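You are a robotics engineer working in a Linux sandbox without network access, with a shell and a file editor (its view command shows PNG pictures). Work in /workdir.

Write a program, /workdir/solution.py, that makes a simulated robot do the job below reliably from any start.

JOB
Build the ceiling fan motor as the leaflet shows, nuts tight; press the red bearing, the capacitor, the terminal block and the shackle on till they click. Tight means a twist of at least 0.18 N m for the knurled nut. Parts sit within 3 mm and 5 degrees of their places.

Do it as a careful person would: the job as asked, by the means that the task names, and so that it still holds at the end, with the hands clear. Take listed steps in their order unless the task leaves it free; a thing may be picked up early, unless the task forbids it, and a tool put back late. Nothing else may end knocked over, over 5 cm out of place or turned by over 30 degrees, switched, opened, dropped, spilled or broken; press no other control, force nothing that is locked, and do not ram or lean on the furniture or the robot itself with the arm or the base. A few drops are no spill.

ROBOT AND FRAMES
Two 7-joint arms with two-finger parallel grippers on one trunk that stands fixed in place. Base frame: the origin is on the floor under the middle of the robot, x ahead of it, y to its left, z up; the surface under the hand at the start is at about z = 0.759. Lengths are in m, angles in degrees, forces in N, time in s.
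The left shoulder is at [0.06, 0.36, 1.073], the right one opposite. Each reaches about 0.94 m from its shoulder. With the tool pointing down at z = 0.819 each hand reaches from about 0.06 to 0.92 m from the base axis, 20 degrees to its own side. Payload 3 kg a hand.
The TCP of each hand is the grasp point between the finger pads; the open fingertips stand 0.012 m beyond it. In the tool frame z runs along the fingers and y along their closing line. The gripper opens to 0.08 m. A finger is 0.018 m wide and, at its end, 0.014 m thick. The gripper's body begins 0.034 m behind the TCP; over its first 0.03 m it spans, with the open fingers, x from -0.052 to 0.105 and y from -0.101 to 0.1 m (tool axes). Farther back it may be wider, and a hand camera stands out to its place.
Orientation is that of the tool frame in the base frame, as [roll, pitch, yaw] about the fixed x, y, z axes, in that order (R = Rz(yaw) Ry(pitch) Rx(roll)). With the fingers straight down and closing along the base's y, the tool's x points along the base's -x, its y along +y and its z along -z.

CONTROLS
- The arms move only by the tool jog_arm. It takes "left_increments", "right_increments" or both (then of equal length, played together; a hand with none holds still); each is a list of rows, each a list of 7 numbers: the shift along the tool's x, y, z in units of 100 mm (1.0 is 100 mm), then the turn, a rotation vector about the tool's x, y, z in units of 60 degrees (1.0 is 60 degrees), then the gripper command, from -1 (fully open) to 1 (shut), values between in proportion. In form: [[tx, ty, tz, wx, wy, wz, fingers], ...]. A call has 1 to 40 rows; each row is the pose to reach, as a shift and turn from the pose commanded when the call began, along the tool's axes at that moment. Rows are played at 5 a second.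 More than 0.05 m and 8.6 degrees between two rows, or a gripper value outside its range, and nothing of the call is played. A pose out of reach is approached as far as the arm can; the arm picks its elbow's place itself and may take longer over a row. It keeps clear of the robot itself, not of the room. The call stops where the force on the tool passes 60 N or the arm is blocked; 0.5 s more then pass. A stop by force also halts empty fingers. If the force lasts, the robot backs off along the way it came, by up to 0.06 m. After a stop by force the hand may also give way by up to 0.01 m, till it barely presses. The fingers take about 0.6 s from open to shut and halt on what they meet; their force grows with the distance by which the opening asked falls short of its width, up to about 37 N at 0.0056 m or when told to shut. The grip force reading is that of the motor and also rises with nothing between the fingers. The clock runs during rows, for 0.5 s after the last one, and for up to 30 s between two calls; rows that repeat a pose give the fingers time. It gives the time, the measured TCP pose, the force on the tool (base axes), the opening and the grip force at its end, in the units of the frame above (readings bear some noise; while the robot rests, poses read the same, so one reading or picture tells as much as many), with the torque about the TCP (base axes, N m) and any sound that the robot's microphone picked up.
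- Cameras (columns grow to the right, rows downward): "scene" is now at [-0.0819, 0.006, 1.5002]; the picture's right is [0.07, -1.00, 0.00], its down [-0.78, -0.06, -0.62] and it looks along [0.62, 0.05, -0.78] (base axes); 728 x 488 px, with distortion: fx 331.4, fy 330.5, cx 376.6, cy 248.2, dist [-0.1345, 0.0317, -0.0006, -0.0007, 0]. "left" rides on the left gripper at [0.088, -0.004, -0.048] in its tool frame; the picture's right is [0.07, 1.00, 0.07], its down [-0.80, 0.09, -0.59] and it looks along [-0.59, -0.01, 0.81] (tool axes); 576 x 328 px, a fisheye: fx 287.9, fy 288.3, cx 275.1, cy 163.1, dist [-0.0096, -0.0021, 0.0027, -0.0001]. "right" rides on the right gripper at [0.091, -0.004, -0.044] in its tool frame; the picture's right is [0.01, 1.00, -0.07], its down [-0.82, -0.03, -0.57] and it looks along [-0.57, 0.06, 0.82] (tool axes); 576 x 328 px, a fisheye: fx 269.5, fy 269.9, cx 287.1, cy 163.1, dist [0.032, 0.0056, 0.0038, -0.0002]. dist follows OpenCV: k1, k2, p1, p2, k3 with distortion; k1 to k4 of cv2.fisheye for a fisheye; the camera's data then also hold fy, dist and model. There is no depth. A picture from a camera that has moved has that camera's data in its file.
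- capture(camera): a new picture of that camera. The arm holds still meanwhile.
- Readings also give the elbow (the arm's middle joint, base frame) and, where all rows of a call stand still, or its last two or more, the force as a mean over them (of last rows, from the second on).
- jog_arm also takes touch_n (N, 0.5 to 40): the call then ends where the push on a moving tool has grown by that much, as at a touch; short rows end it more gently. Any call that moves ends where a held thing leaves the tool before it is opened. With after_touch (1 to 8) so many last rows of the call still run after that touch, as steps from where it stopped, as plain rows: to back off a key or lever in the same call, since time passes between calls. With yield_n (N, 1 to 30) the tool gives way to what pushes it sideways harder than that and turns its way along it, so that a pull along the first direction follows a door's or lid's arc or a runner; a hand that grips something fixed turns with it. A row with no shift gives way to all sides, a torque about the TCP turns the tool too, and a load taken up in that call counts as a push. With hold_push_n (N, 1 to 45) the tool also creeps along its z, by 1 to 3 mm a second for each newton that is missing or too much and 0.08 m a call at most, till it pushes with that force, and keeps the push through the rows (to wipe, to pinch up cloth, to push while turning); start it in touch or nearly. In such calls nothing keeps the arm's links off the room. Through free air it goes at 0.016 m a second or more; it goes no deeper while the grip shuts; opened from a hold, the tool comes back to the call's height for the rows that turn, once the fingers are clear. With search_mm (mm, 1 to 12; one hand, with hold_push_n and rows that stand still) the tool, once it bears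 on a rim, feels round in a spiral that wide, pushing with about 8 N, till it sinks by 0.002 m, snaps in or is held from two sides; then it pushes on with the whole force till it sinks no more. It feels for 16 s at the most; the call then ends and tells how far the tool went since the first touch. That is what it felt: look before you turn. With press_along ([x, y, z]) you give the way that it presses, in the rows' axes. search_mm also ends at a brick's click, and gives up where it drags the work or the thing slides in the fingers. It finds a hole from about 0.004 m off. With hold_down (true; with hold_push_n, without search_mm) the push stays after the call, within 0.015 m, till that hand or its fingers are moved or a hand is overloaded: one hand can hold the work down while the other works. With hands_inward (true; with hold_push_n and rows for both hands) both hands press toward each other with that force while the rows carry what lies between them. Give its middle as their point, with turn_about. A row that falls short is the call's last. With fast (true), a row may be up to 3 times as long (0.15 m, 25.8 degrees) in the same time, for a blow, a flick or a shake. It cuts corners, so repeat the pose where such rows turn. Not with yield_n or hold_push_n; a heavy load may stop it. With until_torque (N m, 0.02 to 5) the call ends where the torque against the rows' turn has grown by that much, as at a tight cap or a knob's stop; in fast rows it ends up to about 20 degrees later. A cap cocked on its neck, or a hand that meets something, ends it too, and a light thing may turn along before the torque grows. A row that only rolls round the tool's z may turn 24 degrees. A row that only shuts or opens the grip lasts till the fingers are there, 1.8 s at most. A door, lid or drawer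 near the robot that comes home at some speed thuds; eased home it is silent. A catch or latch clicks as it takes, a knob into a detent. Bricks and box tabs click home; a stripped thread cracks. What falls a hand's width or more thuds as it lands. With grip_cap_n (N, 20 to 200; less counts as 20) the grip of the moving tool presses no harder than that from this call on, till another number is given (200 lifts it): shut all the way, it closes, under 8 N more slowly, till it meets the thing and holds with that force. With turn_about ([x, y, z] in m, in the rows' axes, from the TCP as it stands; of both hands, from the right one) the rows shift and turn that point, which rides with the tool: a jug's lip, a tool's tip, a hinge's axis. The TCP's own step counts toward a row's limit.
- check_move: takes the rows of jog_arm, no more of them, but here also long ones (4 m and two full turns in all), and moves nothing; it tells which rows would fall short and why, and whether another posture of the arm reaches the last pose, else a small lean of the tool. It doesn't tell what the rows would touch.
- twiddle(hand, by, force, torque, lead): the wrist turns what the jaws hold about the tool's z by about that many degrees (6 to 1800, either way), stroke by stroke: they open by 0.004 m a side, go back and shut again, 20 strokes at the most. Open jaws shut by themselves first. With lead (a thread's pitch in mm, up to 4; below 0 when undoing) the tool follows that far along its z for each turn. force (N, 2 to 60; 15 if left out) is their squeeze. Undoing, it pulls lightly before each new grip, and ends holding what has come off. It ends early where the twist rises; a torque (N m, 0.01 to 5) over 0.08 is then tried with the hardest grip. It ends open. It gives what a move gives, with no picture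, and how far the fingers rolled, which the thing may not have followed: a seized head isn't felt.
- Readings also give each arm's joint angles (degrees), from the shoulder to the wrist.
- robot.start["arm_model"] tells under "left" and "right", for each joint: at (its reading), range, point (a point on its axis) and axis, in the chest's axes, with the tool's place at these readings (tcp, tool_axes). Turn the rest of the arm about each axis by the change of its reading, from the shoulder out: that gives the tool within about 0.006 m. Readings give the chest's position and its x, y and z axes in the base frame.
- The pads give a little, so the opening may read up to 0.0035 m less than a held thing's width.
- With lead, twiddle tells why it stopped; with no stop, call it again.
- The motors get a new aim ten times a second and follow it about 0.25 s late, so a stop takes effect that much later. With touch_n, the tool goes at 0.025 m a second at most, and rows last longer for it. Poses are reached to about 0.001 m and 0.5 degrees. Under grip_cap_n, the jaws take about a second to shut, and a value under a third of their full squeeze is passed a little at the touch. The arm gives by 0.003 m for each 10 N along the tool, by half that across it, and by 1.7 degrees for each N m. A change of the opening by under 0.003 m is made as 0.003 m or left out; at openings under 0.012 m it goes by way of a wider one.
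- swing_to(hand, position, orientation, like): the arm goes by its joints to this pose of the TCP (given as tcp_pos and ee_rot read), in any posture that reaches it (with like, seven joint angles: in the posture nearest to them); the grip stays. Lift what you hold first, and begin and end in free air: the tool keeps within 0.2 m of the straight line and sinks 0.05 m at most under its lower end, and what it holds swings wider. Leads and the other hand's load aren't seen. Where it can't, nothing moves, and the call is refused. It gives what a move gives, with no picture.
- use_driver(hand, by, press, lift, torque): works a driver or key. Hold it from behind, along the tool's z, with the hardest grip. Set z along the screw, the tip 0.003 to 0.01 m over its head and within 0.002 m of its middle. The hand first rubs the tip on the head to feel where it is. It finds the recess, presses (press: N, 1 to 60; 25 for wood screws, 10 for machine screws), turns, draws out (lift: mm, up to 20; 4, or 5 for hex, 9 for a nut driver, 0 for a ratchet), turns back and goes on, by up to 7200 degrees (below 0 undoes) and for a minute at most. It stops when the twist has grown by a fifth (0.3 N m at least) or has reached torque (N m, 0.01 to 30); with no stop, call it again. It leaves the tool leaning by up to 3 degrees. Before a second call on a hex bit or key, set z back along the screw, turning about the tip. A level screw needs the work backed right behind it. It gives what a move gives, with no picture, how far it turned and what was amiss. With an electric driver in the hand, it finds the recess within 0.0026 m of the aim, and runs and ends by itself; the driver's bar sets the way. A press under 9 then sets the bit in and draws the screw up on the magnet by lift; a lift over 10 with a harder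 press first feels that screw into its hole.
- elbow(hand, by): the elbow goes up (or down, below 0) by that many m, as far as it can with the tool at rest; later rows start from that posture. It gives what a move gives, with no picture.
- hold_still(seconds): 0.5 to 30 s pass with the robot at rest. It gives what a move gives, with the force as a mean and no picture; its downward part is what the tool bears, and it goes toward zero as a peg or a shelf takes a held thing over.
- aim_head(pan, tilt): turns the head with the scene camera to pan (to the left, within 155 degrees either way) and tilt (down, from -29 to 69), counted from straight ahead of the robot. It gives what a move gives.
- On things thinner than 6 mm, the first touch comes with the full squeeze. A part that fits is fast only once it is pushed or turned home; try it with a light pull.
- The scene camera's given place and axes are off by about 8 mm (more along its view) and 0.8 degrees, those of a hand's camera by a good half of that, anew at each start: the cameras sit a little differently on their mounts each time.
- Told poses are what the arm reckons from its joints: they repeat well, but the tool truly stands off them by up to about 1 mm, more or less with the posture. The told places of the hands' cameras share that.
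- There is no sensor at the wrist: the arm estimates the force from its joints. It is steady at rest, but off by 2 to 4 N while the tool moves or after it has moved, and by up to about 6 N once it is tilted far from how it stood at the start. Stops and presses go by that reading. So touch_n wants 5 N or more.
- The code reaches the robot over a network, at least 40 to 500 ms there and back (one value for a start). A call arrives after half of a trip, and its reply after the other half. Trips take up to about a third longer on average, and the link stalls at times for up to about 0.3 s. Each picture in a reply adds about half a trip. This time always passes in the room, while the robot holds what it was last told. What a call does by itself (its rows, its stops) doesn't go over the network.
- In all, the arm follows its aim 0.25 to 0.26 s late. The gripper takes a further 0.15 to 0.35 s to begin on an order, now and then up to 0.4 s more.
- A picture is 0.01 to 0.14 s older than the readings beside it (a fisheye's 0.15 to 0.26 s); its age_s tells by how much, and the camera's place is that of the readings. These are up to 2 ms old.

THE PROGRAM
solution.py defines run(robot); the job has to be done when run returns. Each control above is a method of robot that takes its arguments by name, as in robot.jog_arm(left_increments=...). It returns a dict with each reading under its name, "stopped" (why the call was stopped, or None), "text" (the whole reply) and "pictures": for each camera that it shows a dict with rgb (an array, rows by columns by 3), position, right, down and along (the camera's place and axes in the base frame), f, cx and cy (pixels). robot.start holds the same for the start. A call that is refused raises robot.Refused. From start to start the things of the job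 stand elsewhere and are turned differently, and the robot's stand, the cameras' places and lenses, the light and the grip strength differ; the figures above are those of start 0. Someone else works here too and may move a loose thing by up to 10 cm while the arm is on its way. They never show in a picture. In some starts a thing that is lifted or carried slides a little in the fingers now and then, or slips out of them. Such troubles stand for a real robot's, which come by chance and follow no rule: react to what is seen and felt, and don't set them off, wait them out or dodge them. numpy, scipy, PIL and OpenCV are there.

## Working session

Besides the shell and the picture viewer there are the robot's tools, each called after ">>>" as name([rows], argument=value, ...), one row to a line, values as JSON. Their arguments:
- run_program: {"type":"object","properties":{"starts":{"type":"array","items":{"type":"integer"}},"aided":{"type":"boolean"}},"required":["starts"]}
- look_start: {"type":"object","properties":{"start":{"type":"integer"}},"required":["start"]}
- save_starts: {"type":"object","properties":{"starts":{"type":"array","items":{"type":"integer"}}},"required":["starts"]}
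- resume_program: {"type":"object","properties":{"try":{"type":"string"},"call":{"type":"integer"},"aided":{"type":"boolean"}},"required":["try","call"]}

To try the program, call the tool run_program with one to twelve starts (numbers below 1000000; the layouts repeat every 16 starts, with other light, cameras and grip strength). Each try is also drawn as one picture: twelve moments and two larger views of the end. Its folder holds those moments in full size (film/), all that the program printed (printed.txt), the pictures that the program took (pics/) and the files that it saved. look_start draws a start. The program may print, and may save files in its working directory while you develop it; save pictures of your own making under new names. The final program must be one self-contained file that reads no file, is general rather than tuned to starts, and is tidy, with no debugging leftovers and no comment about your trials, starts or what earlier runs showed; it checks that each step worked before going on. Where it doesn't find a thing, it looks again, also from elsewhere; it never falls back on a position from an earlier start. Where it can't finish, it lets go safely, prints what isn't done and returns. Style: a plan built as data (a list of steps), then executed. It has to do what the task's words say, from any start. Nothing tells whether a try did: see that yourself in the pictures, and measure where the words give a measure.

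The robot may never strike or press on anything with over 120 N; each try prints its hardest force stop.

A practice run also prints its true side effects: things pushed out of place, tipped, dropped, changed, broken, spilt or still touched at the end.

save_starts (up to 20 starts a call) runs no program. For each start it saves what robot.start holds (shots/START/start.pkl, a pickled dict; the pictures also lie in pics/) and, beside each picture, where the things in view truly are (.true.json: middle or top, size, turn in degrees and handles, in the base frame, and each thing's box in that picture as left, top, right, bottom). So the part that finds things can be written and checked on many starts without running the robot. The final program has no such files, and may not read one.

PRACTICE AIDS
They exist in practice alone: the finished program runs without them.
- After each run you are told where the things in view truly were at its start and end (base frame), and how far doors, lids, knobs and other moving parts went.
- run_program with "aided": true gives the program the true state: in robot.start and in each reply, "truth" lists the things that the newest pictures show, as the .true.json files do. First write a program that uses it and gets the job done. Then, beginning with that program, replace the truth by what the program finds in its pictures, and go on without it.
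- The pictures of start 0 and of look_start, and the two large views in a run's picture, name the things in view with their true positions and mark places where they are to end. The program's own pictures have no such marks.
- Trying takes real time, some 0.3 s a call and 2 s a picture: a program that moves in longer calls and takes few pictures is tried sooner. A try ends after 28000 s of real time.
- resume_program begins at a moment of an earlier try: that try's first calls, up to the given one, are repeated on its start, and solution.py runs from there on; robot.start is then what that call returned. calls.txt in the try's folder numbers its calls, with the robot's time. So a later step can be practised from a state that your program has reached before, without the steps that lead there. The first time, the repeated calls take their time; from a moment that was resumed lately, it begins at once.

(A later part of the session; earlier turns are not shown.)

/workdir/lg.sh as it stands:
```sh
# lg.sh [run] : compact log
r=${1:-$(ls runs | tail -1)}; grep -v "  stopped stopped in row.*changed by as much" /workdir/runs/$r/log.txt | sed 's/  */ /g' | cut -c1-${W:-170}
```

```bash
cd /workdir && cat src/h_shop.py src/f_bench.py
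```

```text
# ------------------------------------------------------------------------- moving and looking

# Views of the housing for calibrating a camera: yaw toward the other arm, tilt and distance.
CALIBRATION_VIEWS = ((0, 0, 0.30), (0, 30, 0.22), (-55, 0, 0.19), (0, 0, 0.17),
                     (60, 25, 0.21), (110, 0, 0.18), (170, 0, 0.20), (120, 25, 0.26))
# Points of the bench frame to look at for a view of the whole bench, and to wait at.
SURVEY_POINTS = ((-0.09, -0.03), (-0.07, -0.18), (0.1, -0.2), (0.1, -0.35), (-0.07, -0.33), (-0.07, -0.48), (0.1, -0.5),
                 (-0.07, 0.5), (0.04, 0.43), (-0.08, 0.36), (-0.09, 0.22), (0.04, 0.22), (0.04, 0.1), (-0.09, 0.08))
PARKING = {"right": (0.1, -0.38, 0.2), "left": (0.06, 0.46, 0.2)}


class Workshop:
    """The two arms at the bench. One arm works at a time while the other waits aside."""

    def __init__(self, robot):
        self.robot = robot
        self.arms = [Arm(robot, "right"), Arm(robot, "left")]
        self.bench = Bench(Pose((0.5, 0.0, 0.81)))  # straight ahead, until the housing has been seen
        self.working = None
        self.motor_seen_by = None
        self.poor_views = []

    def arm_for(self, point):
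        return self.arms[int(self.bench.frame.local(point)[1] > 0.02)]

    def engage(self, arm):
        """Makes an arm the working one, and parks the other."""
        if self.working not in (None, arm):
            self.park(self.working)
        self.working = arm

    def park(self, arm):
        self.travel(arm, Pose(self.bench.frame.apply(PARKING[arm.side]), DOWN))

    def travel(self, arm, goal, opening=WIDEST, hold=None):
        """Moves a hand to a pose anywhere over the bench: briskly if it is empty, else low and gently."""
        self.engage(arm)
        airspace = self.bench.airspace(without=hold and hold.part)
        if hold:
            arm.aim = arm.pose
            points = np.vstack([arm.outline(hold.grasp.width), hold.pose.apply(hold.part.shape.skin)])
        else:
            points = np.vstack([arm.body, *map(finger_points, np.linspace(arm.gap, opening, 3).round(3))])
            lack = airspace.depth(arm.pose.apply(points), 4).max() + 4 * MM
            if lack > 0:
                arm.move(arm.aim.shifted(lack * Z), 15 * MM)
            arm.opening = opening
        for way in (self.glide, self.swing) if hold else (self.swing, self.glide):
            path = way(arm, goal, points, airspace)
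            if path:
                if not arm.follow(paced(path, 22 * MM if hold else 45 * MM)):
                    raise Trouble(f"the {arm.side} arm did not get through ({arm.stopped})")
                return
        raise Trouble(f"there is no way for the {arm.side} arm")

    def glide(self, arm, goal, points, airspace):
        """A path to goal that carries the points just over everything in the way, or None."""
        first, last = (arm.kinematics.solve(pose, margin=-10) for pose in (arm.aim, goal))
        if last is None:
            return None
        path = [arm.aim, *arm.kinematics.sweep(arm.angles if first is None else first, last)[1:-1], goal]
        for k, pose in enumerate(path):
            wanted = min(4 * k, 4 * (len(path) - 1 - k), 20) * MM
            path[k] = pose.shifted(max(0.0, wanted - self.bench.wall_gap(pose.apply(points))) * self.bench.frame.rot[:, 1])
        heights = np.array([pose.pos[2] + airspace.depth(pose.apply(points), 12).max() + 12 * MM for pose in path])
        heights = np.maximum(heights, min(arm.aim.pos[2], goal.pos[2]))
        heights[[0, -1]] = np.maximum(heights[[0, -1]], (arm.aim.pos[2], goal.pos[2]))
        heights = grey_dilation(heights, structure=-10 * MM * np.maximum(np.abs(np.arange(-25, 26)) - 1, 0), mode="nearest")
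        heights = np.minimum(np.maximum.accumulate(heights), np.maximum.accumulate(heights[::-1])[::-1])
        path = [arm.aim, *(pose.at_height(z) for pose, z in zip(path, heights)), goal]
        return path if arm.can_follow(path[1:]) else None

    def swing(self, arm, goal, points, airspace):
        """Rises as far as needed and swings over goal by the joints; gives the path from there, or None."""
        over = goal
        for _ in range(4):
            angles = arm.kinematics.solve(over, margin=0)
            if angles is None:
                break
            sweep = arm.kinematics.sweep(arm.angles, angles)
            swept = np.array([pose.apply(points) for pose in sweep])
            if self.bench.wall_gap(swept).min() < 15 * MM:
                break
            lacks = airspace.depth(swept, 12).max(1) + 14 * MM
            if lacks.max() < 0:
                return arm.swing(over, angles) and [arm.aim, goal]
            lower_end = min(arm.aim.pos[2], over.pos[2])
            height = max(max(pose.pos[2], lower_end) + lack for pose, lack in zip(sweep, lacks) if lack >= 0) + 8 * MM
            over = goal.at_height(max(over.pos[2], height))
            if arm.aim.pos[2] < height and not arm.follow(paced([arm.aim, arm.aim.at_height(height)], 35 * MM)):
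                break
        return None

    def view_pose(self, arm, point, yaw, tilt, distance):
        """The tool's pose at which its camera looks straight at a point."""
        rot = self.bench.frame.rot @ turn(Z, yaw) @ turn(Y, tilt) @ DOWN
        return Pose(point - rot @ arm.mount.apply(distance * Z), rot)

    def views(self, arm, point, distance, count=2, subject=None):
        """Pictures of a point from different sides, from which nothing stands before it."""
        bench, pictures, choices = self.bench, [], []
        airspace, others = bench.airspace(), bench.relief(without=subject)
        for yaw, tilt, extra in itertools.product(range(-180, 180, 20), (-15, 0, 15, 30), (0, 0.03, 0.07, 0.12)):
            tool = self.view_pose(arm, point, yaw, tilt, distance + extra)
            hand, sight = tool.apply(arm.outline(WIDEST)), np.linspace(point, (tool @ arm.mount).pos, 60)[6:]
            if airspace.depth(hand, 12).max() < -15 * MM and bench.wall_gap(hand) > 25 * MM:
                hidden = others.depth(sight, 6).max() > 0
                choices.append((arm.strain(tool) + 150 * extra + 8 * hidden + 0.03 * abs(tilt - 15 * (count == 1))
                                + 3 * (tilt < 0), tool))

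        def sameness(tool):
            camera = tool @ arm.mount
            return (sum(max(0.0, 38 - angle_between(camera.axis, p.pose.axis)) for p in pictures)
                    + 4 * sum(np.linalg.norm(camera.pos - eye) < 40 * MM for eye in self.poor_views))

        while len(pictures) < count:
            choices.sort(key=lambda choice: choice[0] + 0.01 * choice[1].offset(arm.aim)[1] + sameness(choice[1]))
            tool = next((tool for _, tool in choices if within_reach(bench, arm, tool)), None)
            if tool is None:
                raise Trouble("there is no free view")
            try:
                self.travel(arm, tool)
            except Trouble:
                self.poor_views.append((tool @ arm.mount).pos)
                raise
            pictures.append(arm.look())
        return pictures

    def find_housing(self, pictures, floors):
        """The housing's pose in some pictures, or None."""
        cells = grid(np.arange(0.25, 0.8, 3 * MM), np.arange(-0.3, 0.3, 3 * MM), [np.mean(floors)])[:, :, 0]
        finds = [recognise(HOUSING, spot, pictures, floors) for spot in likely_spots(HOUSING, pictures, [cells], 2)]
        score, pose = max(finds, key=lambda find: find[0], default=(0, None))
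        log("housing", score)  # DEV
        if score < HOUSING.least:
            return None
        pose = steady(HOUSING, pose, pictures)
        return Pose(pose.pos, turn(Z, wrap(pose.yaw, 90)))

    def get_bearings(self):
        """Finds the housing, which sets the bench frame, and calibrates both cameras over it."""
        right, left = self.arms
        self.park(right)
        for aside in (0.0, 0.12, -0.12):
            self.travel(left, self.view_pose(left, self.bench.frame.pos + aside * Y, 0, 10, 0.3))
            frame = self.find_housing([left.look()], self.bench.frame.pos[2] + np.array([-40, -30, -20]) * MM)
            if frame:
                frame = Pose(frame.pos)
                break
        for arm in (left, right):
            if not frame:
                raise Trouble("the lower housing is not to be seen")
            self.bench, pictures = Bench(frame), []
            for yaw, tilt, distance in CALIBRATION_VIEWS:
                tool = self.view_pose(arm, frame.pos, yaw * arm.inward, tilt, distance)
                if within_reach(self.bench, arm, tool):
                    self.travel(arm, tool)
                    pictures.append(arm.look())
            arm.mount_error = find_mount_error(pictures)
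            for picture in pictures:
                picture.pose = picture.told @ arm.mount_error
            frame = self.find_housing(pictures, frame.pos[2] + np.arange(-46, -13, 4) * MM)
            if frame:
                arm.white = find_white(pictures, frame)
                frame = self.feel_height(arm, frame)
        if not frame:
            raise Trouble("the lower housing is not to be seen")
        self.bench = Bench(frame)

    def feel_height(self, arm, frame):
        """Touches the rim of the housing's hub, and corrects the heights of the camera and of the frame by that."""
        self.bench, tool = Bench(frame), frame @ Pose((HUB_RIM * MM + FINGERTIP) * Z, DOWN)
        self.travel(arm, tool.shifted(12 * MM * Z), 32 * MM)
        arm.settle(tool.shifted(8 * MM * Z), within=1 * MM)
        arm.move(tool.shifted(-10 * MM * Z), 1.5 * MM, touch_n=10)
        log("touched", (arm.pose.pos - tool.pos), arm.force * MM)  # DEV
        arm.move(tool.at_height(arm.pose.pos[2] - 3 * MM), 1.5 * MM)
        rise = arm.pose.pos[2] - tool.pos[2]
        log("NOTE", "height", rise / MM, arm.force * MM, truth(HOUSING, frame))  # DEV
        arm.move(tool.shifted(12 * MM * Z), 6 * MM)
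        if abs(rise) > 6 * MM:
            raise Trouble("the lower housing is not where it seemed to be")
        arm.mount_error = arm.told_mount.inverse() @ arm.mount.shifted(-rise * Z)
        return frame.shifted(rise * Z)

    def survey(self):
        """Pictures of the whole bench."""
        points = self.bench.frame.apply([(*point, BOARD * MM) for point in SURVEY_POINTS])
        return [self.views(self.arm_for(point), point, 0.26, count=1)[0] for point in points]

    def seek(self, part):
        """Looks for a lost part where it was last, and then all over the bench."""
        pictures = []
        if part.last_seen is not None:
            below = np.array([*part.last_seen[:2], self.bench.floors[2]])
            pictures = self.views(self.arm_for(below), below, 0.24, count=3)
            self.bench.take_stock(pictures)
            self.bench.rummage(part, pictures)
            self.bench.search(pictures)
        if not part.pose:
            pictures += self.survey()
            self.bench.take_stock(pictures)
            self.bench.search(pictures)
        if not part.pose:
            raise Trouble(f"the {part.shape.name} is not to be seen")

    def examine(self, part):
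        """Gets the exact pose of a loose part from close pictures, and gives these."""
        for _ in range(3):
            if not part.pose:
                self.seek(part)
            shape, blockers = part.shape, self.bench.blockers(part.middle, part)
            pictures = self.views(self.arm_for(part.middle), part.middle, 0.12 + 0.8 * shape.radius, subject=part)
            score, pose = reconsider(shape, part.pose, pictures, self.bench.floors, blockers)
            log("examine", shape.name, score, pose.apply(shape.middle), "tilt", pose.tilt, "yaw", pose.yaw, "change", pose.apply(shape.middle) - part.middle)  # DEV
            if not shape.period:
                pose = pose @ Pose(rot=turn(Z, heading(self.bench.frame.rot[:, 0] @ pose.rot)))
            if score > shape.least:
                self.bench.note(part, pose)
                part.last_seen = part.middle
                self.bench.take_stock(pictures)
                if shape is WASHER:
                    self.bench.find_stick(part, pictures)
            else:
                self.bench.mirages.append(part.middle)
                self.poor_views += [picture.pose.pos for picture in pictures]
                part.lose()
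            confirmed = bool(part.pose)
            self.bench.search(pictures)
            if confirmed:
                return pictures
        raise Trouble(f"the {part.shape.name} is not where it seemed to be")

    def watch_motor(self, arm, point, guide=HOUSING):
        """Follows the motor in close pictures of a point of its frame; steps back to find it if it has been moved."""
        bench = self.bench
        if not bench.track_motor(self.views(arm, bench.housing.pose.apply(point), 0.16), guide):
            bench.track_motor(self.views(arm, bench.housing.pose.pos, 0.28), reach=120)
            if not bench.track_motor(self.views(arm, bench.housing.pose.apply(point), 0.2), guide):
                raise Trouble("the motor is not to be seen")
        self.motor_seen_by = arm


# ------------------------------------------------------------------------- the bench

# The bench and what belongs on it: x range, y range and top, in millimetres of the bench frame.
TABLE, BOARD, RAISED = -51, -42, -34
FURNITURE = {
    "right board": ((-125, 210), (-465, -120), BOARD),
    "left board": ((-130, 125), (115, 460), BOARD),
    "stand": ((-100, 100), (-100, 100), BOARD),
    "buttons": ((132, 215), (-22, 70), -14),
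    "tools": ((135, 600), (70, 700), -14),
    "flat tools": ((135, 178), (70, 258), -31),
    "spare stator": ((178, 600), (0, 145), -10),
    "its shaft": ((200, 600), (50, 86), 88),
    "screwdriver": ((136, 200), (120, 220), 92),
    "winding bowl": ((160, 600), (258, 442), 58),
    "its front": ((136, 160), (285, 415), 58),
    "stator in the bowl": ((160, 600), (315, 455), 175),
    "fixtures": ((300, 600), (-35, 200), 60),
    "winding head": ((230, 600), (200, 450), 220),
    "machine": ((340, 600), (-110, 700), 250),
    "leaflet": ((280, 600), (-540, -110), 220),
}
WALL = -601
BENCH_TOP = ((-166, 270), (-600, 600))

# The parts to be fitted, the easiest to tell apart first.
KIT = [COVER, ROTOR, CARRIER, STATOR, BLUE_BEARING, RED_BEARING, BLOCK, CAPACITOR, *4 * [NUT], COLLAR, SHACKLE,
       SPACER, *4 * [WASHER]]


@dataclass(eq=False)
class Part:
    """A thing on the bench. Its pose is None while it is lost or in a hand.

    seat: once it is fitted, where it belongs in the housing's frame.
    last_seen: where it was last seen from close by, or last held.
    missed_at: where the look before a grip did not show it; if it is found there again, that look was misled.
    heavy: whether it has proved too heavy to be held out level.
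    """
    shape: Shape
    pose: Pose = None
    seat: Pose = None
    last_seen: np.ndarray = None
    missed_at: np.ndarray = np.inf
< truncated lines 288-348 >
...OARD, RAISED]) * MM
        self.mirages = []

    @cached_property
    def bare(self):
        return Relief(self.frame, self.furniture.values(), [])

    def known(self, without=None):
        return [part for part in self.parts if part.pose and part is not without]

    def lost(self, without=None):
        return [part for part in self.parts if not part.pose and part is not without]

    def fitted(self, shape=None):
        return [part for part in self.parts if part.seat and shape in (None, part.shape)]

    def relief(self, without=None):
        return Relief(self.frame, self.furniture.values(), self.known(without))

    def surroundings(self, part, without=None):
        """The relief, corrected by how a part lies: no board is higher under it, and one that is much higher ends before it."""
        skin, furniture = self.frame.local(part.pose.apply(part.shape.skin)) / MM, []
        for xs, ys, top in self.furniture.values():
            bounds, below = np.array([xs, ys]), skin[skin[:, 2] < top - 4, :2]
            if top == BOARD and len(below):
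                moved = np.c_[below.max(0) + 4, below.min(0) - 4]
                cuts = (moved - bounds) * (1, -1)
                bounds = np.where((cuts == cuts.min()) & (cuts > 0), moved, bounds).astype(int)
            elif top == BOARD:
                top = min(top, skin[:, 2].min())
            furniture.append((*bounds, top))
        return Relief(self.frame, furniture, self.known(without), min(TABLE, skin[:, 2].min()))

    def airspace(self, without=None):
        """The relief, raised everywhere to the height of the tallest lost part."""
        floor = max([TABLE] + [BOARD + part.shape.height / MM for part in self.lost(without)])
        return Relief(self.frame, self.furniture.values(), self.known(without), floor)

    def wall_gap(self, points):
        return self.frame.local(points)[..., 1].min(-1) - WALL * MM

    def blockers(self, point, without=None):
        """The solids of the parts round a point."""
        near = [p for p in self.known(without) if np.linalg.norm(p.middle - point) < p.shape.radius + 70 * MM]
        return [solid.moved(part.pose) for part in near for solid in part.shape.body]

    def has_room(self, shape, pose, overlap=0.7 * MM):
        """Whether a part could be there: over the bench, and not inside the machine or another part."""
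        middle, skin = pose.apply(shape.middle), pose.apply(thinned(shape.skin, 200))
        solids = [s.moved(part.pose) for part in self.known() if part.shape not in PROPS.values() for s in part.shape.body]
        inside = np.any([solid.distance(skin) < -overlap for solid in solids], axis=0) | (self.bare.depth(skin) > 11 * MM)
        over = all(low < value < high for value, (low, high) in zip(self.frame.local(middle) / MM, BENCH_TOP))
        twin = any(part.shape is shape and np.linalg.norm(part.middle - middle) < 8 * MM for part in self.known())
        return over and not twin and inside.mean() < 0.04

    def find_screwdriver(self, pictures):
        """Narrows down the room kept for the screwdriver, which either stands upright or lies among the tools."""
        xs, ys, top = self.furniture.pop("screwdriver")
        places = self.frame.apply(lattice(np.arange(*xs, 1.5), np.arange(*ys, 1.5), [TABLE]) * MM)
        middle = places.mean(0)
        score, pose = best_match(HANDLE, [Pose(middle)], [p for p in pictures if p.overlooks(middle)], places - middle)
        log("screwdriver", score, self.frame.local(pose.pos))  # DEV
        if score > HANDLE.least:
            x, y, _ = np.rint(self.frame.local(pose.pos) / MM).astype(int)
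            self.furniture["screwdriver"] = (x - 11, x + 11), (y - 11, y + 11), top

    def search(self, pictures):
        """Looks in some pictures for lost parts that lie on the bare bench."""
        (x0, x1), (y0, y1) = BENCH_TOP
        cells = self.frame.apply(grid(np.arange(x0, x1, 2), np.arange(y0, y1, 2), [TABLE])[:, :, 0] * MM)
        layers = [cells, cells + (BOARD - TABLE) * MM * Z]
        for shape in dict.fromkeys(part.shape for part in self.lost()):
            lost, relief = [part for part in self.lost() if part.shape is shape], self.relief()
            spots = likely_spots(shape, pictures, layers, len(lost) + 5, relief.vacant(cells))
            finds = [recognise(shape, spot, pictures, self.floors, self.blockers(spot)) for spot in spots]
            FINDS[shape.name] = finds  # DEV
            finds = [(score - self.doubt(shape, pose), pose) for score, pose in finds]
            for score, pose in sorted(finds, key=lambda find: -find[0]):
                if lost and score > shape.least and self.has_room(shape, pose) and relief.vacant(pose.apply(shape.middle)):
                    self.note(lost.pop(), pose)
                    relief = self.relief()
                    log("found", shape.name, pose.apply(shape.middle), "tilt", pose.tilt, [round(float(f[0]), 2) for f in finds])  # DEV

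    def doubt(self, shape, pose):
        """What to take off the score of a find in a place where closer looks have shown nothing."""
        return 0.1 * sum(np.linalg.norm(pose.apply(shape.middle) - other) < 20 * MM for other in self.mirages)

    def resting_guesses(self, part, pictures):
        """Ways in which a part may rest on the things round where it fell, each with how well its colour stands out."""
        shape, relief = part.shape, self.relief()
        pitch, step = max(5 * MM, shape.radius / 8), min(20, np.degrees(10 * MM / shape.radius))
        ticks = np.arange(-0.12, 0.12, pitch)
        places, skin = part.last_seen + lattice(ticks, ticks, [0]), thinned(shape.skin, 120) - shape.middle
        slants = [turn(axis, k * step) for k in range(int(41 / step) + 1) for axis in spokes(6 * k or 1)]
        halo = (np.linalg.norm(skin, axis=1).max() + 5 * MM) * spokes(12)
        for rest in shape.rests(step):
            rises = np.array([relief.depth(places[:, None] + skin @ (slant @ rest).T).max(1) for slant in slants])
            colour, patch = next(iter((shape.seen_from(Z, Pose(rot=rest))[1] or shape.patches).items()))
            for slant, rise, low in zip(slants, rises, rises < rises.min(0) + pitch):
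                middles, rot = (places + np.outer(rise - 1.5 * MM, Z))[low], slant @ rest
                inside, around = (plan_view(pictures, colour, middles[:, None] + points)[0].mean(1)
                                  for points in ((thinned(patch, 24) - shape.middle) @ rot.T, halo))
                contrast = inside - 0.7 * around
                yield from ((contrast[k], middles[k], rot) for k in np.argsort(-contrast)[:50])

    def rummage(self, part, pictures):
        """Looks for a lost part on and against the things round where it fell."""
        shape, cells, near = part.shape, {}, np.arange(-4, 5, 2) * MM
        for _, middle, rot in sorted(self.resting_guesses(part, pictures), key=lambda guess: -guess[0]):
            cells.setdefault(tuple(middle[:2] // shape.radius), []).append(Pose(middle - rot @ shape.middle, rot))
        twins = np.array([other.middle for other in self.known() if other.shape is shape]).reshape(-1, 3)
        groups = [poses[:22] for poses in cells.values()
                  if np.all(np.linalg.norm(twins - poses[0].apply(shape.middle), axis=1) > 1.3 * shape.radius)]
        finds = [find for poses in groups[:60]
                 for find in ranked_matches(shape, poses, pictures, lattice(near, near, 1.5 * near))[:3]]
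        poses = [steady(shape, pose, pictures) for _, pose in sorted(finds, key=lambda find: -find[0])[:20]]
        finds = [(match(shape, pose, pictures, blockers=self.blockers(pose.pos))[0] - self.doubt(shape, pose), pose)
                 for pose in poses if self.has_room(shape, pose, 3 * MM)]
        FINDS["rummage"] = groups, poses  # DEV
        score, pose = max(finds, key=lambda find: find[0], default=(0, None))
        log("rummaged", shape.name, score, pose and pose.apply(shape.middle), pose and pose.tilt, len(finds))  # DEV
        if score > shape.least:
            self.note(part, pose)

    def note(self, part, pose):
        """Notes a loose part's pose, and the stick or stand under it if it still lies on that."""
        part.pose, prop = pose, PROPS.get(part.shape)
        above = pose.pos[2] - self.floors[1 if part.shape is STATOR else 2]
        if prop and pose.tilt < 10 and abs(above) < 4 * MM:
            part.pose = pose.shifted(-above / 2 * Z)  # the height seen and the height expected are about equally sure
            self.parts = [p for p in self.parts if p.shape is not prop or np.linalg.norm(p.pose.pos - pose.pos) > 15 * MM]
            self.parts.append(Part(prop, Pose(part.pose.pos, self.frame.rot)))

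    def find_stick(self, washer, pictures):
        """Notes anew the stick under or beside a washer, which seldom lies on its middle; its board may have moved, too."""
        perched = washer.pose.tilt < 10 and abs(washer.pose.pos[2] - self.floors[2]) < 4 * MM
        along, across = (7, 3) if perched else (32, 28)
        shifts = lattice(range(-along, along + 1), range(-across, across + 1), (-1, 0, 1)) * MM @ self.frame.rot.T
        middle = Pose(washer.middle, self.frame.rot).at_height(washer.pose.pos[2] if perched else self.floors[2])
        self.parts = [p for p in self.parts if p.shape is not STICK or not p.pose.near(middle, (along + 10) * MM, 180)]
        guesses, blockers = [middle.turned(turn(Z, yaw)) for yaw in (-3, 0, 3)], self.blockers(washer.middle)
        score, pose = best_match(STICK, guesses, pictures, shifts, blockers)
        log("stick", score, middle.local(fit(STICK, pose, pictures, SLIDE, FINE, blockers).pos))  # DEV
        if perched or score > STICK.least:
            self.parts.append(Part(STICK, fit(STICK, pose, pictures, SLIDE, FINE, blockers).at_height(middle.pos[2])))

    def take_stock(self, pictures):
        """Counts those loose parts as lost whose places the pictures show to be empty."""
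        ticks = np.arange(-4, 5) * MM
        for part in self.known():
            if part.seat or part.shape not in KIT:
                continue
            skin, blockers = part.pose.apply(thinned(part.shape.skin, 60)), self.blockers(part.middle, part)
            witnesses = [p for p in pictures
                         if np.linalg.norm(p.pose.pos - part.middle) < 0.3 and p.sees(skin, blockers).mean() > 0.85]
            scores = [match(part.shape, part.pose, [p], lattice(ticks, ticks, [0]), blockers).max() for p in witnesses]
            if len(scores) > 1 and max(scores) < 0.5 * part.shape.least:
                log("missing", part.shape.name, scores)  # DEV
                part.lose()

    def track_motor(self, pictures, guide=HOUSING, reach=0):
        """Follows the housing, which stands loose, and then the fitted part that guides the next one.

        reach: how much farther than usual to look for it, in millimetres.
        """
        rigid = [part for part in self.fitted() if part.shape.radius > 60 * MM or part.shape in (WASHER, NUT)]
        (motor, studs), before = joined(tuple((part.shape, part.seat) for part in rigid)), self.housing.pose
        hiding = [solid.moved(part.pose) for part in self.known() for solid in part.shape.body
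                  if part not in rigid and np.linalg.norm(part.middle - before.pos) < 0.13]
        wide, near = np.arange(-reach, reach + 1, 24) * MM, np.arange(-12, 13) * MM
        places = [before.shifted(shift) for shift in lattice(wide, wide, [0])] + [before.turned(turn(Z, yaw)) for yaw in (-4, 4)]
        score, pose = best_match(motor, places, pictures, lattice(near, near, [0]), hiding)
        if score < 0.8 * HOUSING.least:
            log("motor not seen", score)  # DEV
            return False
        pose = fit(motor, pose, pictures, SLIDE[:2], COARSE, hiding)
        yaws, bulk = np.arange(-6, 6.1, 0.5), [*hiding, *(s.moved(pose) for s in motor.body if s not in studs.solids)]
        scores = [match(studs, pose.turned(turn(Z, yaw)), pictures, blockers=bulk)[0] - 0.01 * abs(yaw) for yaw in yaws]
        change = fit(motor, pose.turned(turn(Z, yaws[np.argmax(scores)])), pictures, SLIDE, FINE, hiding) @ before.inverse()
        for part in self.fitted():
            part.pose = change @ part.pose
        log("motor", score, max(scores), self.housing.pose.pos, self.housing.pose.yaw)  # DEV
        self.track_carrier(pictures)
        for part in self.fitted(guide) if guide not in (HOUSING, CARRIER) else ():
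            before = part.pose  # DEV
            part.pose = fit(guide, part.pose, pictures, SLIDE, FINE, self.blockers(part.middle, part))
            log("  guide", guide.name, part.pose.pos - before.pos, part.pose.yaw - before.yaw)  # DEV
        return True

    def track_carrier(self, pictures):
        """Follows the carrier, which swings and rocks on the shaft, with the parts on it."""
        riders = [part for part in self.fitted() if part.shape in (CARRIER, BLOCK, CAPACITOR)]
        if not riders:
            return
        loaded, hub = joined(tuple((part.shape, part.seat) for part in riders))[0], riders[0].seat.apply(CARRIER.middle)
        hiding = [solid.moved(part.pose) for part in self.fitted() if part not in riders for solid in part.shape.body]

        def swung(pose, yaws, leans):
            return [(pose @ Pose().turned(turn(Z, yaw) @ turn(X, lean), about=hub))
                    .shifted(COLLAR.radius * np.radians(abs(lean)) * Z) for yaw in yaws for lean in leans]

        ticks = np.arange(-2, 3) * MM
        pose = best_match(loaded, swung(self.housing.pose, range(-180, 180, 5), [0]), pictures, lattice([0], [0], ticks))[1]
        yaws = pose.yaw - self.housing.pose.yaw + np.arange(-5, 6)
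        score, pose = best_match(loaded, swung(self.housing.pose, yaws, (-3, 0, 3)), pictures,
                                 lattice(ticks, ticks, ticks) / 2, hiding)
        pose = fit(loaded, pose, pictures, SLIDE, FINE, hiding)
        for part in riders:
            part.pose = pose @ part.seat
        log("  carrier", score, pose.apply(hub) - self.housing.pose.apply(hub), "yaw", pose.yaw - self.housing.pose.yaw, "lean", pose.rot[2, 1] * 57.3, truth(CARRIER, riders[0].pose))  # DEV

    def free_spots(self, part):
        """A few points on the boards with much room round them, not far from a part; the best first."""
        relief = self.relief(without=part)
        room = cv2.distanceTransform(np.uint8(relief.heights == BOARD), cv2.DIST_L2, 3)[::5, ::5] * MM
        spots = self.frame.apply((grid(*map(np.arange, room.shape), [0])[:, :, 0] * 5 + (*Relief.CORNER, BOARD)) * MM)
        merit = (np.minimum(room, part.shape.radius + 50 * MM) - 0.05 * np.linalg.norm(spots - part.middle, axis=2)
                 - 0.2 * np.abs(spots[..., 0] - 0.5) - (room < part.shape.radius / 2))
        for _ in range(3):
            spot = spots.reshape(-1, 3)[merit.argmax()]
            merit -= np.linalg.norm(spots - spot, axis=2) < 90 * MM
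            yield spot
```

```bash
cd /workdir && python pv.py 052_start109 3 52 54 55 56 57 58; grep -n -i "stop\|force" runs/052_start109/calls.txt | cut -c1-200 | grep -v "changed by as much" | head; sed -n 238,246p runs/052_start109/calls.txt | cut -c1-220; grep -n "STATOR = " -A12 src/b_parts.py
```

```text
238 340.4 s jog_arm
239 343.4 s jog_arm
240 345.0 s jog_arm
241 345.1 s capture
242 346.6 s jog_arm
243 346.8 s check_move
244 348.4 s jog_arm
245 349.7 s jog_arm
246 351.8 s swing_to
19:STATOR = Shape("stator", least=0.16, sides=(turn(Y, 17) @ Z,), solids=[
20-    tube(63, 17, 30.5), tube(46, 30.5, 34, "copper", bore=34.5), disc(33, 30.5, "grey", bore=12, sharp=False),
21-    tube(7, 0, 117.5), tube(5.7, 117.5, 119.5)])
22-SPACER = Shape("brass spacer", [tube(11.5, 0, 11, "yellow", bore=7.5)], flips=True, sides=(X,))
23-COVER = Shape("upper cover", period=90, solids=[
24-    tube(103, 0, 5.8, "brown", bore=76), disc(79, 5.8), disc(48, 20, "yellow", bore=47.5, sharp=False),
25-    *(tube(79 - rise, 5.8, 9 + rise, bore=8.3, sharp=False) for rise in (0, 3, 6, 9)),
26-    tube(23, 22, 36.5, "brown", bore=8.3), tube(21.3, 18, 38, bore=8.3, sharp=False), disc(8.3, 38),
27-    *(disc(3.6, 5.8, at=stud) for stud in STUDS)])
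28-WASHER = Shape("washer", [tube(9, 0, 2, "red", bore=3.5)], flips=True, least=0.23)
29-NUT = Shape("nut", sides=(X, -Z, turn(Y, 62) @ Z), shiny=True, solids=[
30-    tube(6.6, 0, 11.3, "grey"), tube(12.6, 11.3, 23, "grey"), *(disc(3, z, "black") for z in (0, 23))])
31-COLLAR = Shape("collar", [tube(16, 0, 14, "black", bore=7.5)], flips=True, sides=(X,))
```

View /workdir/v/a.png

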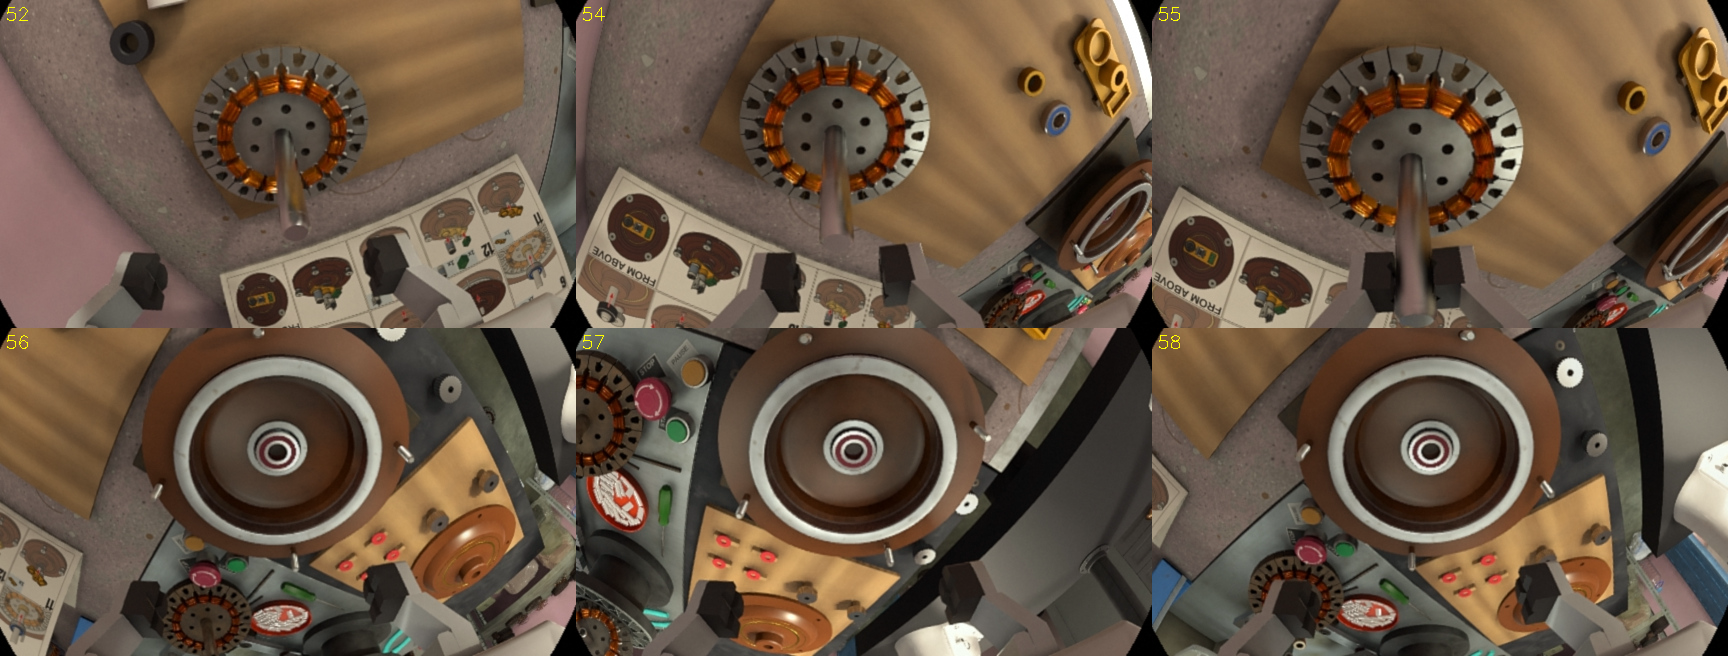

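```bash
cd /workdir && cat src/d_vision.py | sed -n 1,140p; cat src/d_wide.py | sed -n 1,140p
```

```text
# ------------------------------------------------------------------------- finding parts

FREE, LEVEL, SLIDE = (0, 1, 2, 3, 4, 5), (0, 1, 2, 5), (0, 1, 5)  # of 3 shifts and 3 turns
COARSE, FINE = (5, 4, 3, 2, 2, 1.5), (2, 1.5, 1.5)  # how far edges are sought in each round, in pixels


def grid(*ticks):
    return np.stack(np.meshgrid(*ticks, indexing="ij"), -1)


def lattice(*ticks):
    """All combinations of some ticks, one in each row."""
    return grid(*ticks).reshape(-1, len(ticks))


def edge_match(picture, pixels, normals):
    """How clearly the picture has an edge with that normal at each pixel, up to 1."""
    grain = sample(picture.grain, pixels)
    nx, ny = normals[..., 0], normals[..., 1]
    return grain[..., 0] * (nx * nx - ny * ny) + grain[..., 1] * 2 * nx * ny


def match(shape, pose, pictures, shifts=np.zeros((1, 3)), blockers=()):
    """How well the pictures show the shape at a pose, up to 1, for each of some small shifts."""
    total, weight = np.zeros(len(shifts)), 0.0
    middle = pose.apply(shape.middle)
    for picture in pictures:
        edges, patches = shape.seen_from(picture.pose.pos, pose)
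        groups = [thinned(edges, max(140, len(edges) // 3)), *(thinned(p, 24) for p in patches.values())]
        seen = picture.sees(pose.apply(np.vstack([g[:, :3] for g in groups])), blockers)
        seen = np.split(seen, np.cumsum([len(g) for g in groups])[:-1])
        share = seen[0].mean()
        if share < 0.2:
            continue
        edges, *points = (g[s] for g, s in zip(groups, seen))
        slide = (picture.project(middle + shifts) - picture.project(middle))[:, None]
        pixels, normals = picture.edge_pixels(pose.apply(edges[:, :3]), edges[:, 3:] @ pose.rot.T)
        outline = edge_match(picture, pixels + slide, normals).mean(1)
        tints = [picture.likeness(colour, picture.project(pose.apply(p)) + slide).mean(1)
                 for colour, p in zip(patches, points) if len(p)]
        if shape.shiny and tints:  # glare or shade may wipe out one of its colours
            tints = [np.maximum(tint, 0.65 * np.max(tints, axis=0)) for tint in tints]
        total += share * np.maximum(outline, 0) * (0.2 + 0.8 * np.mean(np.sqrt(tints), axis=0) ** 2 if tints else 0.5)
        weight += share
    return total / max(weight, 0.4 + 0.25 * len(pictures))


def ranked_matches(shape, poses, pictures, shifts, blockers=()):
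    """Each pose at its best shift, with its score before it; the best first."""
    scores = [match(shape, pose, pictures, shifts, blockers) for pose in poses]
    finds = [(s.max(), pose.shifted(shifts[s.argmax()])) for s, pose in zip(scores, poses)]
    return sorted(finds, key=lambda find: -find[0])


def best_match(shape, poses, pictures, shifts=np.zeros((1, 3)), blockers=()):
    return ranked_matches(shape, poses, pictures, shifts, blockers)[0]


def find_edges(picture, pixels, normals, reach):
    """How far along each normal the nearest clear edge lies, in pixels, and how much it counts."""
    steps = np.arange(-np.ceil(2 * reach) - 1, np.ceil(2 * reach) + 2) / 2
    slopes = sample(picture.slopes, pixels[:, None] + normals[:, None] * steps[:, None])
    nx, ny = normals[:, :1], normals[:, 1:]
    power = np.maximum(slopes[..., 0] * nx * nx + slopes[..., 1] * ny * ny + 2 * slopes[..., 2] * nx * ny, 0)
    clarity = (power / (slopes[..., 0] + slopes[..., 1] + 1))[:, 1:-1] ** 2
    before, here, after = (np.sqrt(power[:, k:len(steps) - 2 + k]) for k in range(3))
    peaks = (here >= before) & (here > after)
    best = np.arange(len(pixels)), np.argmax(peaks * clarity * here ** 0.3 * np.exp(-(steps[1:-1] / reach) ** 2), 1)
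    between = (before - after)[best] / np.minimum((before - 2 * here + after)[best], -1e-6) / 4
    return steps[1:-1][best[1]] + np.clip(between, -0.25, 0.25), (peaks * clarity)[best]


def fit(shape, pose, pictures, freedom=FREE, reaches=COARSE, blockers=()):
    """The pose nearby at which the shape's edges lie best on those in the pictures."""
    freedom = list(freedom)
    for reach in reaches:
        middle, rows, misses, weights = pose.apply(shape.middle), [], [], []
        for picture in pictures:
            edges = shape.seen_from(picture.pose.pos, pose)[0]
            edges = edges[picture.sees(pose.apply(edges[:, :3]), blockers)]
            if len(edges) < 8:
                continue
            points = pose.apply(edges[:, :3])
            pixels, normals = picture.edge_pixels(points, edges[:, 3:] @ pose.rot.T)
            miss, weight = find_edges(picture, pixels, normals, reach)
            moved = picture.project(points[:, None] + MM * np.eye(3)) - pixels[:, None]
            pull = (moved * normals[:, None]).sum(2)
            rows.append(np.c_[pull, np.cross(points - middle, pull) / shape.radius])
            misses.append(miss)
            weights.append(weight)
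        if not rows:
            break
        rows, misses, weights = np.vstack(rows)[:, freedom], np.concatenate(misses), np.concatenate(weights)
        step = np.zeros(6)
        for _ in range(4):
            weighted = rows.T * weights / (1 + ((misses - rows @ step[freedom]) / (0.35 * reach)) ** 2)
            step[freedom] = np.linalg.solve(weighted @ rows + 0.3 * np.eye(len(freedom)), weighted @ misses)
        rot = cv2.Rodrigues(step[3:] * MM / shape.radius)[0] @ pose.rot
        pose = Pose(middle + step[:3] * MM - rot @ shape.middle, rot)
    return pose


def plan_view(pictures, colour, points):
    """The likeness to a colour and the amount of corners at some points, as means over the pictures that show them."""
    sums = np.zeros((3, *points.shape[:-1]))
    for picture in pictures:
        near = picture.overlooks(points)
        pixels = picture.project(points[near])
        values = [picture.likeness(colour, pixels), sample(picture.corners, pixels), np.ones(len(pixels))]
        sums[:, near] += picture.shows(pixels) * values
    return sums[:2] / np.maximum(sums[2], 1.5)


def likely_spots(shape, pictures, layers, count, allowed=True):
    """The points where colours and corners most suggest the shape, lying on one of some grids above each other."""
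    pitch = np.linalg.norm((layers[0][0, 1] - layers[0][0, 0])[:2])
    best, spots = np.zeros(layers[0].shape[:2]), layers[0]
    for cells, up in itertools.product(layers, (Z, *shape.sides)):
        pose = shape.lying(turn_onto(up, Z), np.zeros(3))
        scores, corners, levels = [], [], []
        for colour, points in shape.seen_from(Z, pose)[1].items():
            points = pose.apply(points)
            levels.append(cells + points[:, 2].mean() * Z)
            likeness, angular = plan_view(pictures, colour, levels[-1])
            corners.append(angular)
            radii = np.linalg.norm(points[:, :2], axis=1) / pitch
            inside, around = (cv2.filter2D(likeness, -1, rings(r)) for r in (radii, radii.max() + np.arange(3, 7)))
            scores.append(np.maximum(inside - 0.95 * around, 0) + 0.002)
        if scores:
            compact = np.interp(corners[0], (0.12, 0.3), (0, 1)) if shape.radius < 30 * MM else 1
            score = np.exp(np.log(scores).mean(0)) * compact
            best, spots = np.maximum(best, score), np.where((score > best)[..., None], levels[0], spots)
    best *= allowed
    peaks = (best == maximum_filter(best, int(1.5 * shape.radius / pitch))) & (best > 0.015)
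    return spots[peaks][np.argsort(-best[peaks])[:count]]


def rings(radii):
    """A filter kernel that averages over circles of those radii."""
    size = int(radii.max()) + 1
    points = np.multiply.outer(radii, spokes(8 * size)).reshape(-1, 3)
    kernel = np.histogram2d(points[:, 0], points[:, 1], np.arange(-size - 0.5, size + 1))[0]
    return kernel / kernel.sum()


def closest_views(pictures, point, count=3):
    showing = [picture for picture in pictures if picture.overlooks(point) and picture.sees(point[None])[0]]
    return sorted(showing, key=lambda picture: np.linalg.norm(picture.pose.pos - point))[:count]


def steady(shape, pose, pictures, floors=(), blockers=()):
    """Fits a pose, keeping it level, and on one of the floors, where it nearly is so."""
    pose = fit(shape, pose, pictures, blockers=blockers)
    ups = [Z, -Z, *((X, -X, Y, -Y) if shape.period else [unit(pose.rot[2] * (1, 1, 0))])]
    up = max((pose.rot @ up for up in ups), key=lambda v: v[2])
    lean = np.radians(angle_between(up, Z)) * shape.radius
    if lean > 3.5 * MM:
        return pose
    level = fit(shape, pose.turned(turn_onto(up, Z), about=shape.middle), pictures, LEVEL, FINE, blockers)
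    for floor in floors:
        drop = level.apply(shape.skin)[:, 2].min() - floor
        if abs(drop) < 1.2 * MM:
            level = fit(shape, level.shifted(-drop * Z), pictures, SLIDE, FINE, blockers)
    if lean < 1.5 * MM:
        return level
    leaning, upright = (match(shape, way, pictures, blockers=blockers)[0] for way in (pose, level))
    return pose if leaning > 1.12 * upright else level


def recognise(shape, spot, pictures, floors, blockers=()):
    """The score and pose of the likeliest way that the shape lies on a floor, about in line with a spot."""
    pictures = closest_views(pictures, spot)
    sight = sum((unit(picture.pose.pos - spot) for picture in pictures), 1e-6 * Z)
    slant, level = np.array([X, Y, sight / sight[2]]), np.mean(floors)

    def best(poses, shifts, count):
        return [pose for _, pose in ranked_matches(shape, poses, pictures, shifts)[:count]]

    poses = [shape.lying(rot, np.array([*spot[:2], level])) for rot in shape.rests(min(15, np.degrees(5 * MM / shape.radius)))]
    poses = [pose.shifted((pose.apply(shape.landmark) - spot) @ slant * (1, 1, 0)) for pose in poses]
    if shape in (HOUSING, COVER):  # glare on them may put the spot far off their middles
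        far = np.arange(-2, 3) * 14 * MM
        poses = [poses[0].shifted(shift) for shift in lattice(far, far, [0])]
    reach = 16 if shape.height > 40 * MM else 10
    wide, near = np.arange(-reach, reach + 1, 2) * MM, np.arange(-4.5, 5, 1.5) * MM
    poses = best(poses, lattice(wide, wide, np.array(floors) - level) @ slant, 3)
    leaning = [pose.turned(turn(axis, min(22, np.degrees(8 * MM / shape.radius))), about=shape.middle)
               for pose in poses[:2] for axis in spokes(8)]
    poses += best(leaning, lattice(near, near, 2 * near[2:5]), 2)
    score, pose = best_match(shape, [steady(shape, pose, pictures, floors) for pose in poses], pictures, blockers=blockers)
    if shape in (HOUSING, COVER) and score > shape.least:  # only their studs and holes show how they are turned
        turned = best([pose @ Pose(rot=turn(Z, yaw)) for yaw in range(-45, 45)], np.zeros((1, 3)), 1)[0]
        return best_match(shape, [steady(shape, turned, pictures, floors)], pictures, blockers=blockers)
    return score, pose


def reconsider(shape, pose, pictures, floors, blockers=()):
    """The score and pose of a part that is known roughly, with all other ways it could lie there tried again."""
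    spot, pose = pose.apply(shape.landmark), steady(shape, pose, pictures, floors, blockers)
    return max((match(shape, pose, pictures, blockers=blockers)[0], pose),
               recognise(shape, spot, pictures, floors, blockers), key=lambda f: f[0])


def find_slip(shape, pose, before, after):
    """How a held part has slid down or swung between two pictures, all in the tool frame; None if it has moved more."""
    edges, blur = shape.seen_from(before.pose.pos, pose)[0], np.arange(-1, 1.1, 0.5) * MM
    points = thinned((pose.apply(edges[:, None, :3]) + lattice(blur, blur, blur)).reshape(-1, 3), 6000)
    points = thinned(points[before.sees(points)], 600)
    if len(points) < 50:
        return Pose()
    was, ticks, finds = sample(before.grain, before.project(points)), np.arange(0, 9, 0.5) * MM, []
    shifts = np.unique((lattice(ticks, ticks) @ [-before.tool.rot[2], -after.tool.rot[2]]).round(4), axis=0)
    for steps in (0, 1, -1, 2, -2, 3, -3, 5, -5):
        swung = Pose().turned(turn(Y, np.degrees(steps * 0.7 * MM / max(shape.radius, shape.height))), about=5 * MM * Z)
        now = sample(after.grain, after.project(swung.apply(points) + shifts[:, None]))
        scores = unit(now.reshape(len(shifts), -1)) @ unit(was.ravel()) - 0.07 * bool(steps) - 0.03 * shifts.any(1)
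        finds.append((scores.max(), swung.shifted(shifts[scores.argmax()])))
        if not steps: still = scores[~shifts.any(1)][0]  # DEV
    score, slip = max(finds, key=lambda find: find[0])
    log("SLID" if not slip.near(Pose(), 1e-4, 0.1) else "in hand", score, slip.pos, turn_vector(slip.rot)[1], still)  # DEV
    if score > 0.5:
        return slip
    first, last = (match(shape, pose, [picture], lattice(blur, blur, blur)).max() for picture in (before, after))
    return Pose() if last > 0.4 * first else None
```

```bash
cd /workdir && W=190 sh lg.sh 052_start106 | awk "/==== done 9 /{f=1;next} f" | grep -v "  *motor 0" | cut -c1-170 | head -70
```

```text
 455 662 p99 examine washer 0.55 (482.5 236.4 785.6) tilt 0.00 yaw -0.13 change (-0.4 0.4 -0.0)
 455 662 p99 stick 0.18 (2.0 -3.0 1.0)
 455 662 p99 plan washer left cost 8.73 pitch 15.00 open 39.80 yaws -344.13 -124.47 tilts 15.00 15.00 rise 5.52 base 2.70 sweep -2.40
 458 667 p100 hover 0.61 (0.2 0.0 0.0) -0.49 (0.6 0.1 0.0)
 460 670 p100 down (-0.7 -0.0 -0.7) (0.8 1.5 0.0) None
 461 672 p100 gripped True 16.30 18.00 (-0.7 -0.0 -0.6) 25.90
 466 678 p102 in hand 0.42 (0.0 0.0 0.0) 0.00 0.42
 470 688 p102 lower 7 (1.0 0.2 1.9) F (-1.0 0.8 6.2) 
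 471 689 p102 unload (-0.4 0.0 0.6) (484.4 236.7 784.5)
 473 691 p102 TROUBLE put on washer 3 the washer has shifted in the fingers ['attempt', 'do', 'fetch', 'move', 'insert', 'check']
 480 699 p104 examine washer 0.26 (485.3 236.7 781.5) tilt 0.00 yaw 6.85 change (0.9 -0.0 -4.0)
 480 699 p104 stick 0.19 (-0.4 -3.1 1.0)
 480 699 p104 plan washer left cost 20.72 pitch 8.00 open 39.80 yaws -159.13 -119.47 tilts 8.00 8.00 rise 9.33 base 14.00 sweep 2.40
 483 705 p105 hover 0.05 (0.2 0.1 0.0) 0.45 (-0.1 0.2 0.0)
 483 705 p105 TROUBLE put on washer 3 the washer seems to have moved ['attempt', 'do', 'fetch', 'move', 'take']
 490 715 p107 examine washer 0.24 (485.4 239.4 785.8) tilt 30.80 yaw -5.93 change (0.1 2.8 4.2)
 490 715 p107 stick 0.19 (-1.3 -5.7 1.0)
 490 715 p107 plan washer left cost 18.82 pitch 30.80 open 35.00 yaws -323.82 -90.00 tilts 0.00 30.80 rise 1.81 base 9.89 sweep 0.00
 493 724 p108 hover 0.00 (-0.0 0.2 0.0) 2.37 (-0.4 0.0 0.0)
 493 724 p108 TROUBLE put on washer 3 the washer seems to have moved ['attempt', 'do', 'fetch', 'move', 'take']
 500 733 p110 examine washer 0.36 (483.4 231.4 771.2) tilt 0.00 yaw 2.02 change (-2.0 -8.1 -14.5)
 500 733 p110 stick 0.18 (2.0 2.1 1.0)
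 500 733 p110 TROUBLE put on washer 3 there is no way to grip the washer ['attempt', 'do', 'fetch', 'hindrance']
 506 771 p112 examine washer 0.26 (491.1 233.5 772.5) tilt 28.47 yaw -1.20 change (7.7 2.1 1.2)
 506 771 p112 stick 0.20 (-6.3 0.7 1.0)
 506 771 p112 TROUBLE put on washer 3 there is no way to grip the washer ['attempt', 'do', 'fetch', 'hindrance']
 513 812 p114 examine washer 0.23 (485.3 238.8 784.4) tilt 42.90 yaw 11.34 change (-5.7 5.3 11.9)
 523 831 p117 rummaged washer 0.44 (485.5 238.9 785.1) 66.66 20
 530 845 p119 examine washer 0.58 (485.0 239.2 786.5) tilt 67.08 yaw 2.62 change (-0.4 0.3 1.4)
 530 845 p119 stick 0.18 (-1.0 -5.6 1.0)
 530 845 p119 plan washer left cost 594.91 pitch 67.08 open 80.00 yaws -88.00 -225.00 tilts 0.00 52.08 rise 1.19 base 27.49 sweep 27.50
 534 867 p120 hover 0.60 (0.1 0.0 0.0) 0.33 (0.5 0.9 0.0)
 536 872 p120 down (0.7 -1.1 -2.1) (0.9 1.2 4.7) None
 537 877 p120 shut (0.6 -1.8 -1.6) (-1.1 1.9 0.3) 15.90 0.10
 537 877 p120 gripped True 15.90 18.00 (0.6 -1.8 -1.6) 0.10
 539 880 p120 TROUBLE put on washer 3 the fingers missed the washer ['attempt', 'do', 'fetch', 'move', 'take']
 546 889 p122 examine washer 0.64 (487.8 248.4 777.6) tilt 0.00 yaw 1.36 change (2.6 9.2 -8.9)
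 546 889 p122 stick 0.22 (-4.0 -14.5 0.0)
 546 889 p122 plan washer left cost 50.15 pitch 15.00 open 35.00 yaws -94.13 -114.47 tilts 15.00 15.00 rise 0.32 base 41.50 sweep 0.00
 549 896 p123 hover 0.55 (0.0 -0.0 0.0) -1.33 (-0.0 0.1 0.0)
 552 902 p123 down (0.4 -0.1 1.2) (0.3 -0.1 3.1) touch
 553 905 p123 shut (0.2 -0.1 1.3) (1.5 0.9 0.1) 16.60 3.30
 553 905 p123 gripped True 16.60 18.00 (0.2 -0.1 1.3) 3.30
 555 908 p123 TROUBLE put on washer 3 the fingers missed the washer ['attempt', 'do', 'fetch', 'move', 'take']
 564 918 p125 examine washer 0.64 (490.2 249.9 777.6) tilt 0.00 yaw 1.36 change (2.4 1.5 -0.0)
 564 918 p125 stick 0.22 (-4.9 -15.9 0.0)
 564 918 p125 plan washer left cost 56.13 pitch 15.00 open 35.00 yaws -84.13 -114.47 tilts 15.00 15.00 rise 0.32 base 41.50 sweep 0.00
 568 928 p126 hover 0.39 (0.0 -0.0 0.0) 0.32 (0.1 -0.0 0.0)
 570 932 p126 down (-1.1 0.1 1.3) (-1.1 0.3 2.4) touch
 571 935 p126 shut (-1.0 0.1 1.4) (-1.1 0.4 2.4) 16.30 4.40
 571 935 p126 gripped True 16.30 18.00 (-1.0 0.1 1.4) 4.40
 575 939 p127 stopped stopped in row 10 (left hand): the held thing left the tool; the commanded pose is now the measured one (474.5 147.9 871.5) (0.2 2.1 0.6)
 575 939 p127 TROUBLE put on washer 3 the left arm did not get through (stopped in row 10 (left hand): the held thing left the tool; the commanded pose is now the measure
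 584 951 p127 END [('lower housing', [414.5, 73.7, 830.8])]
```

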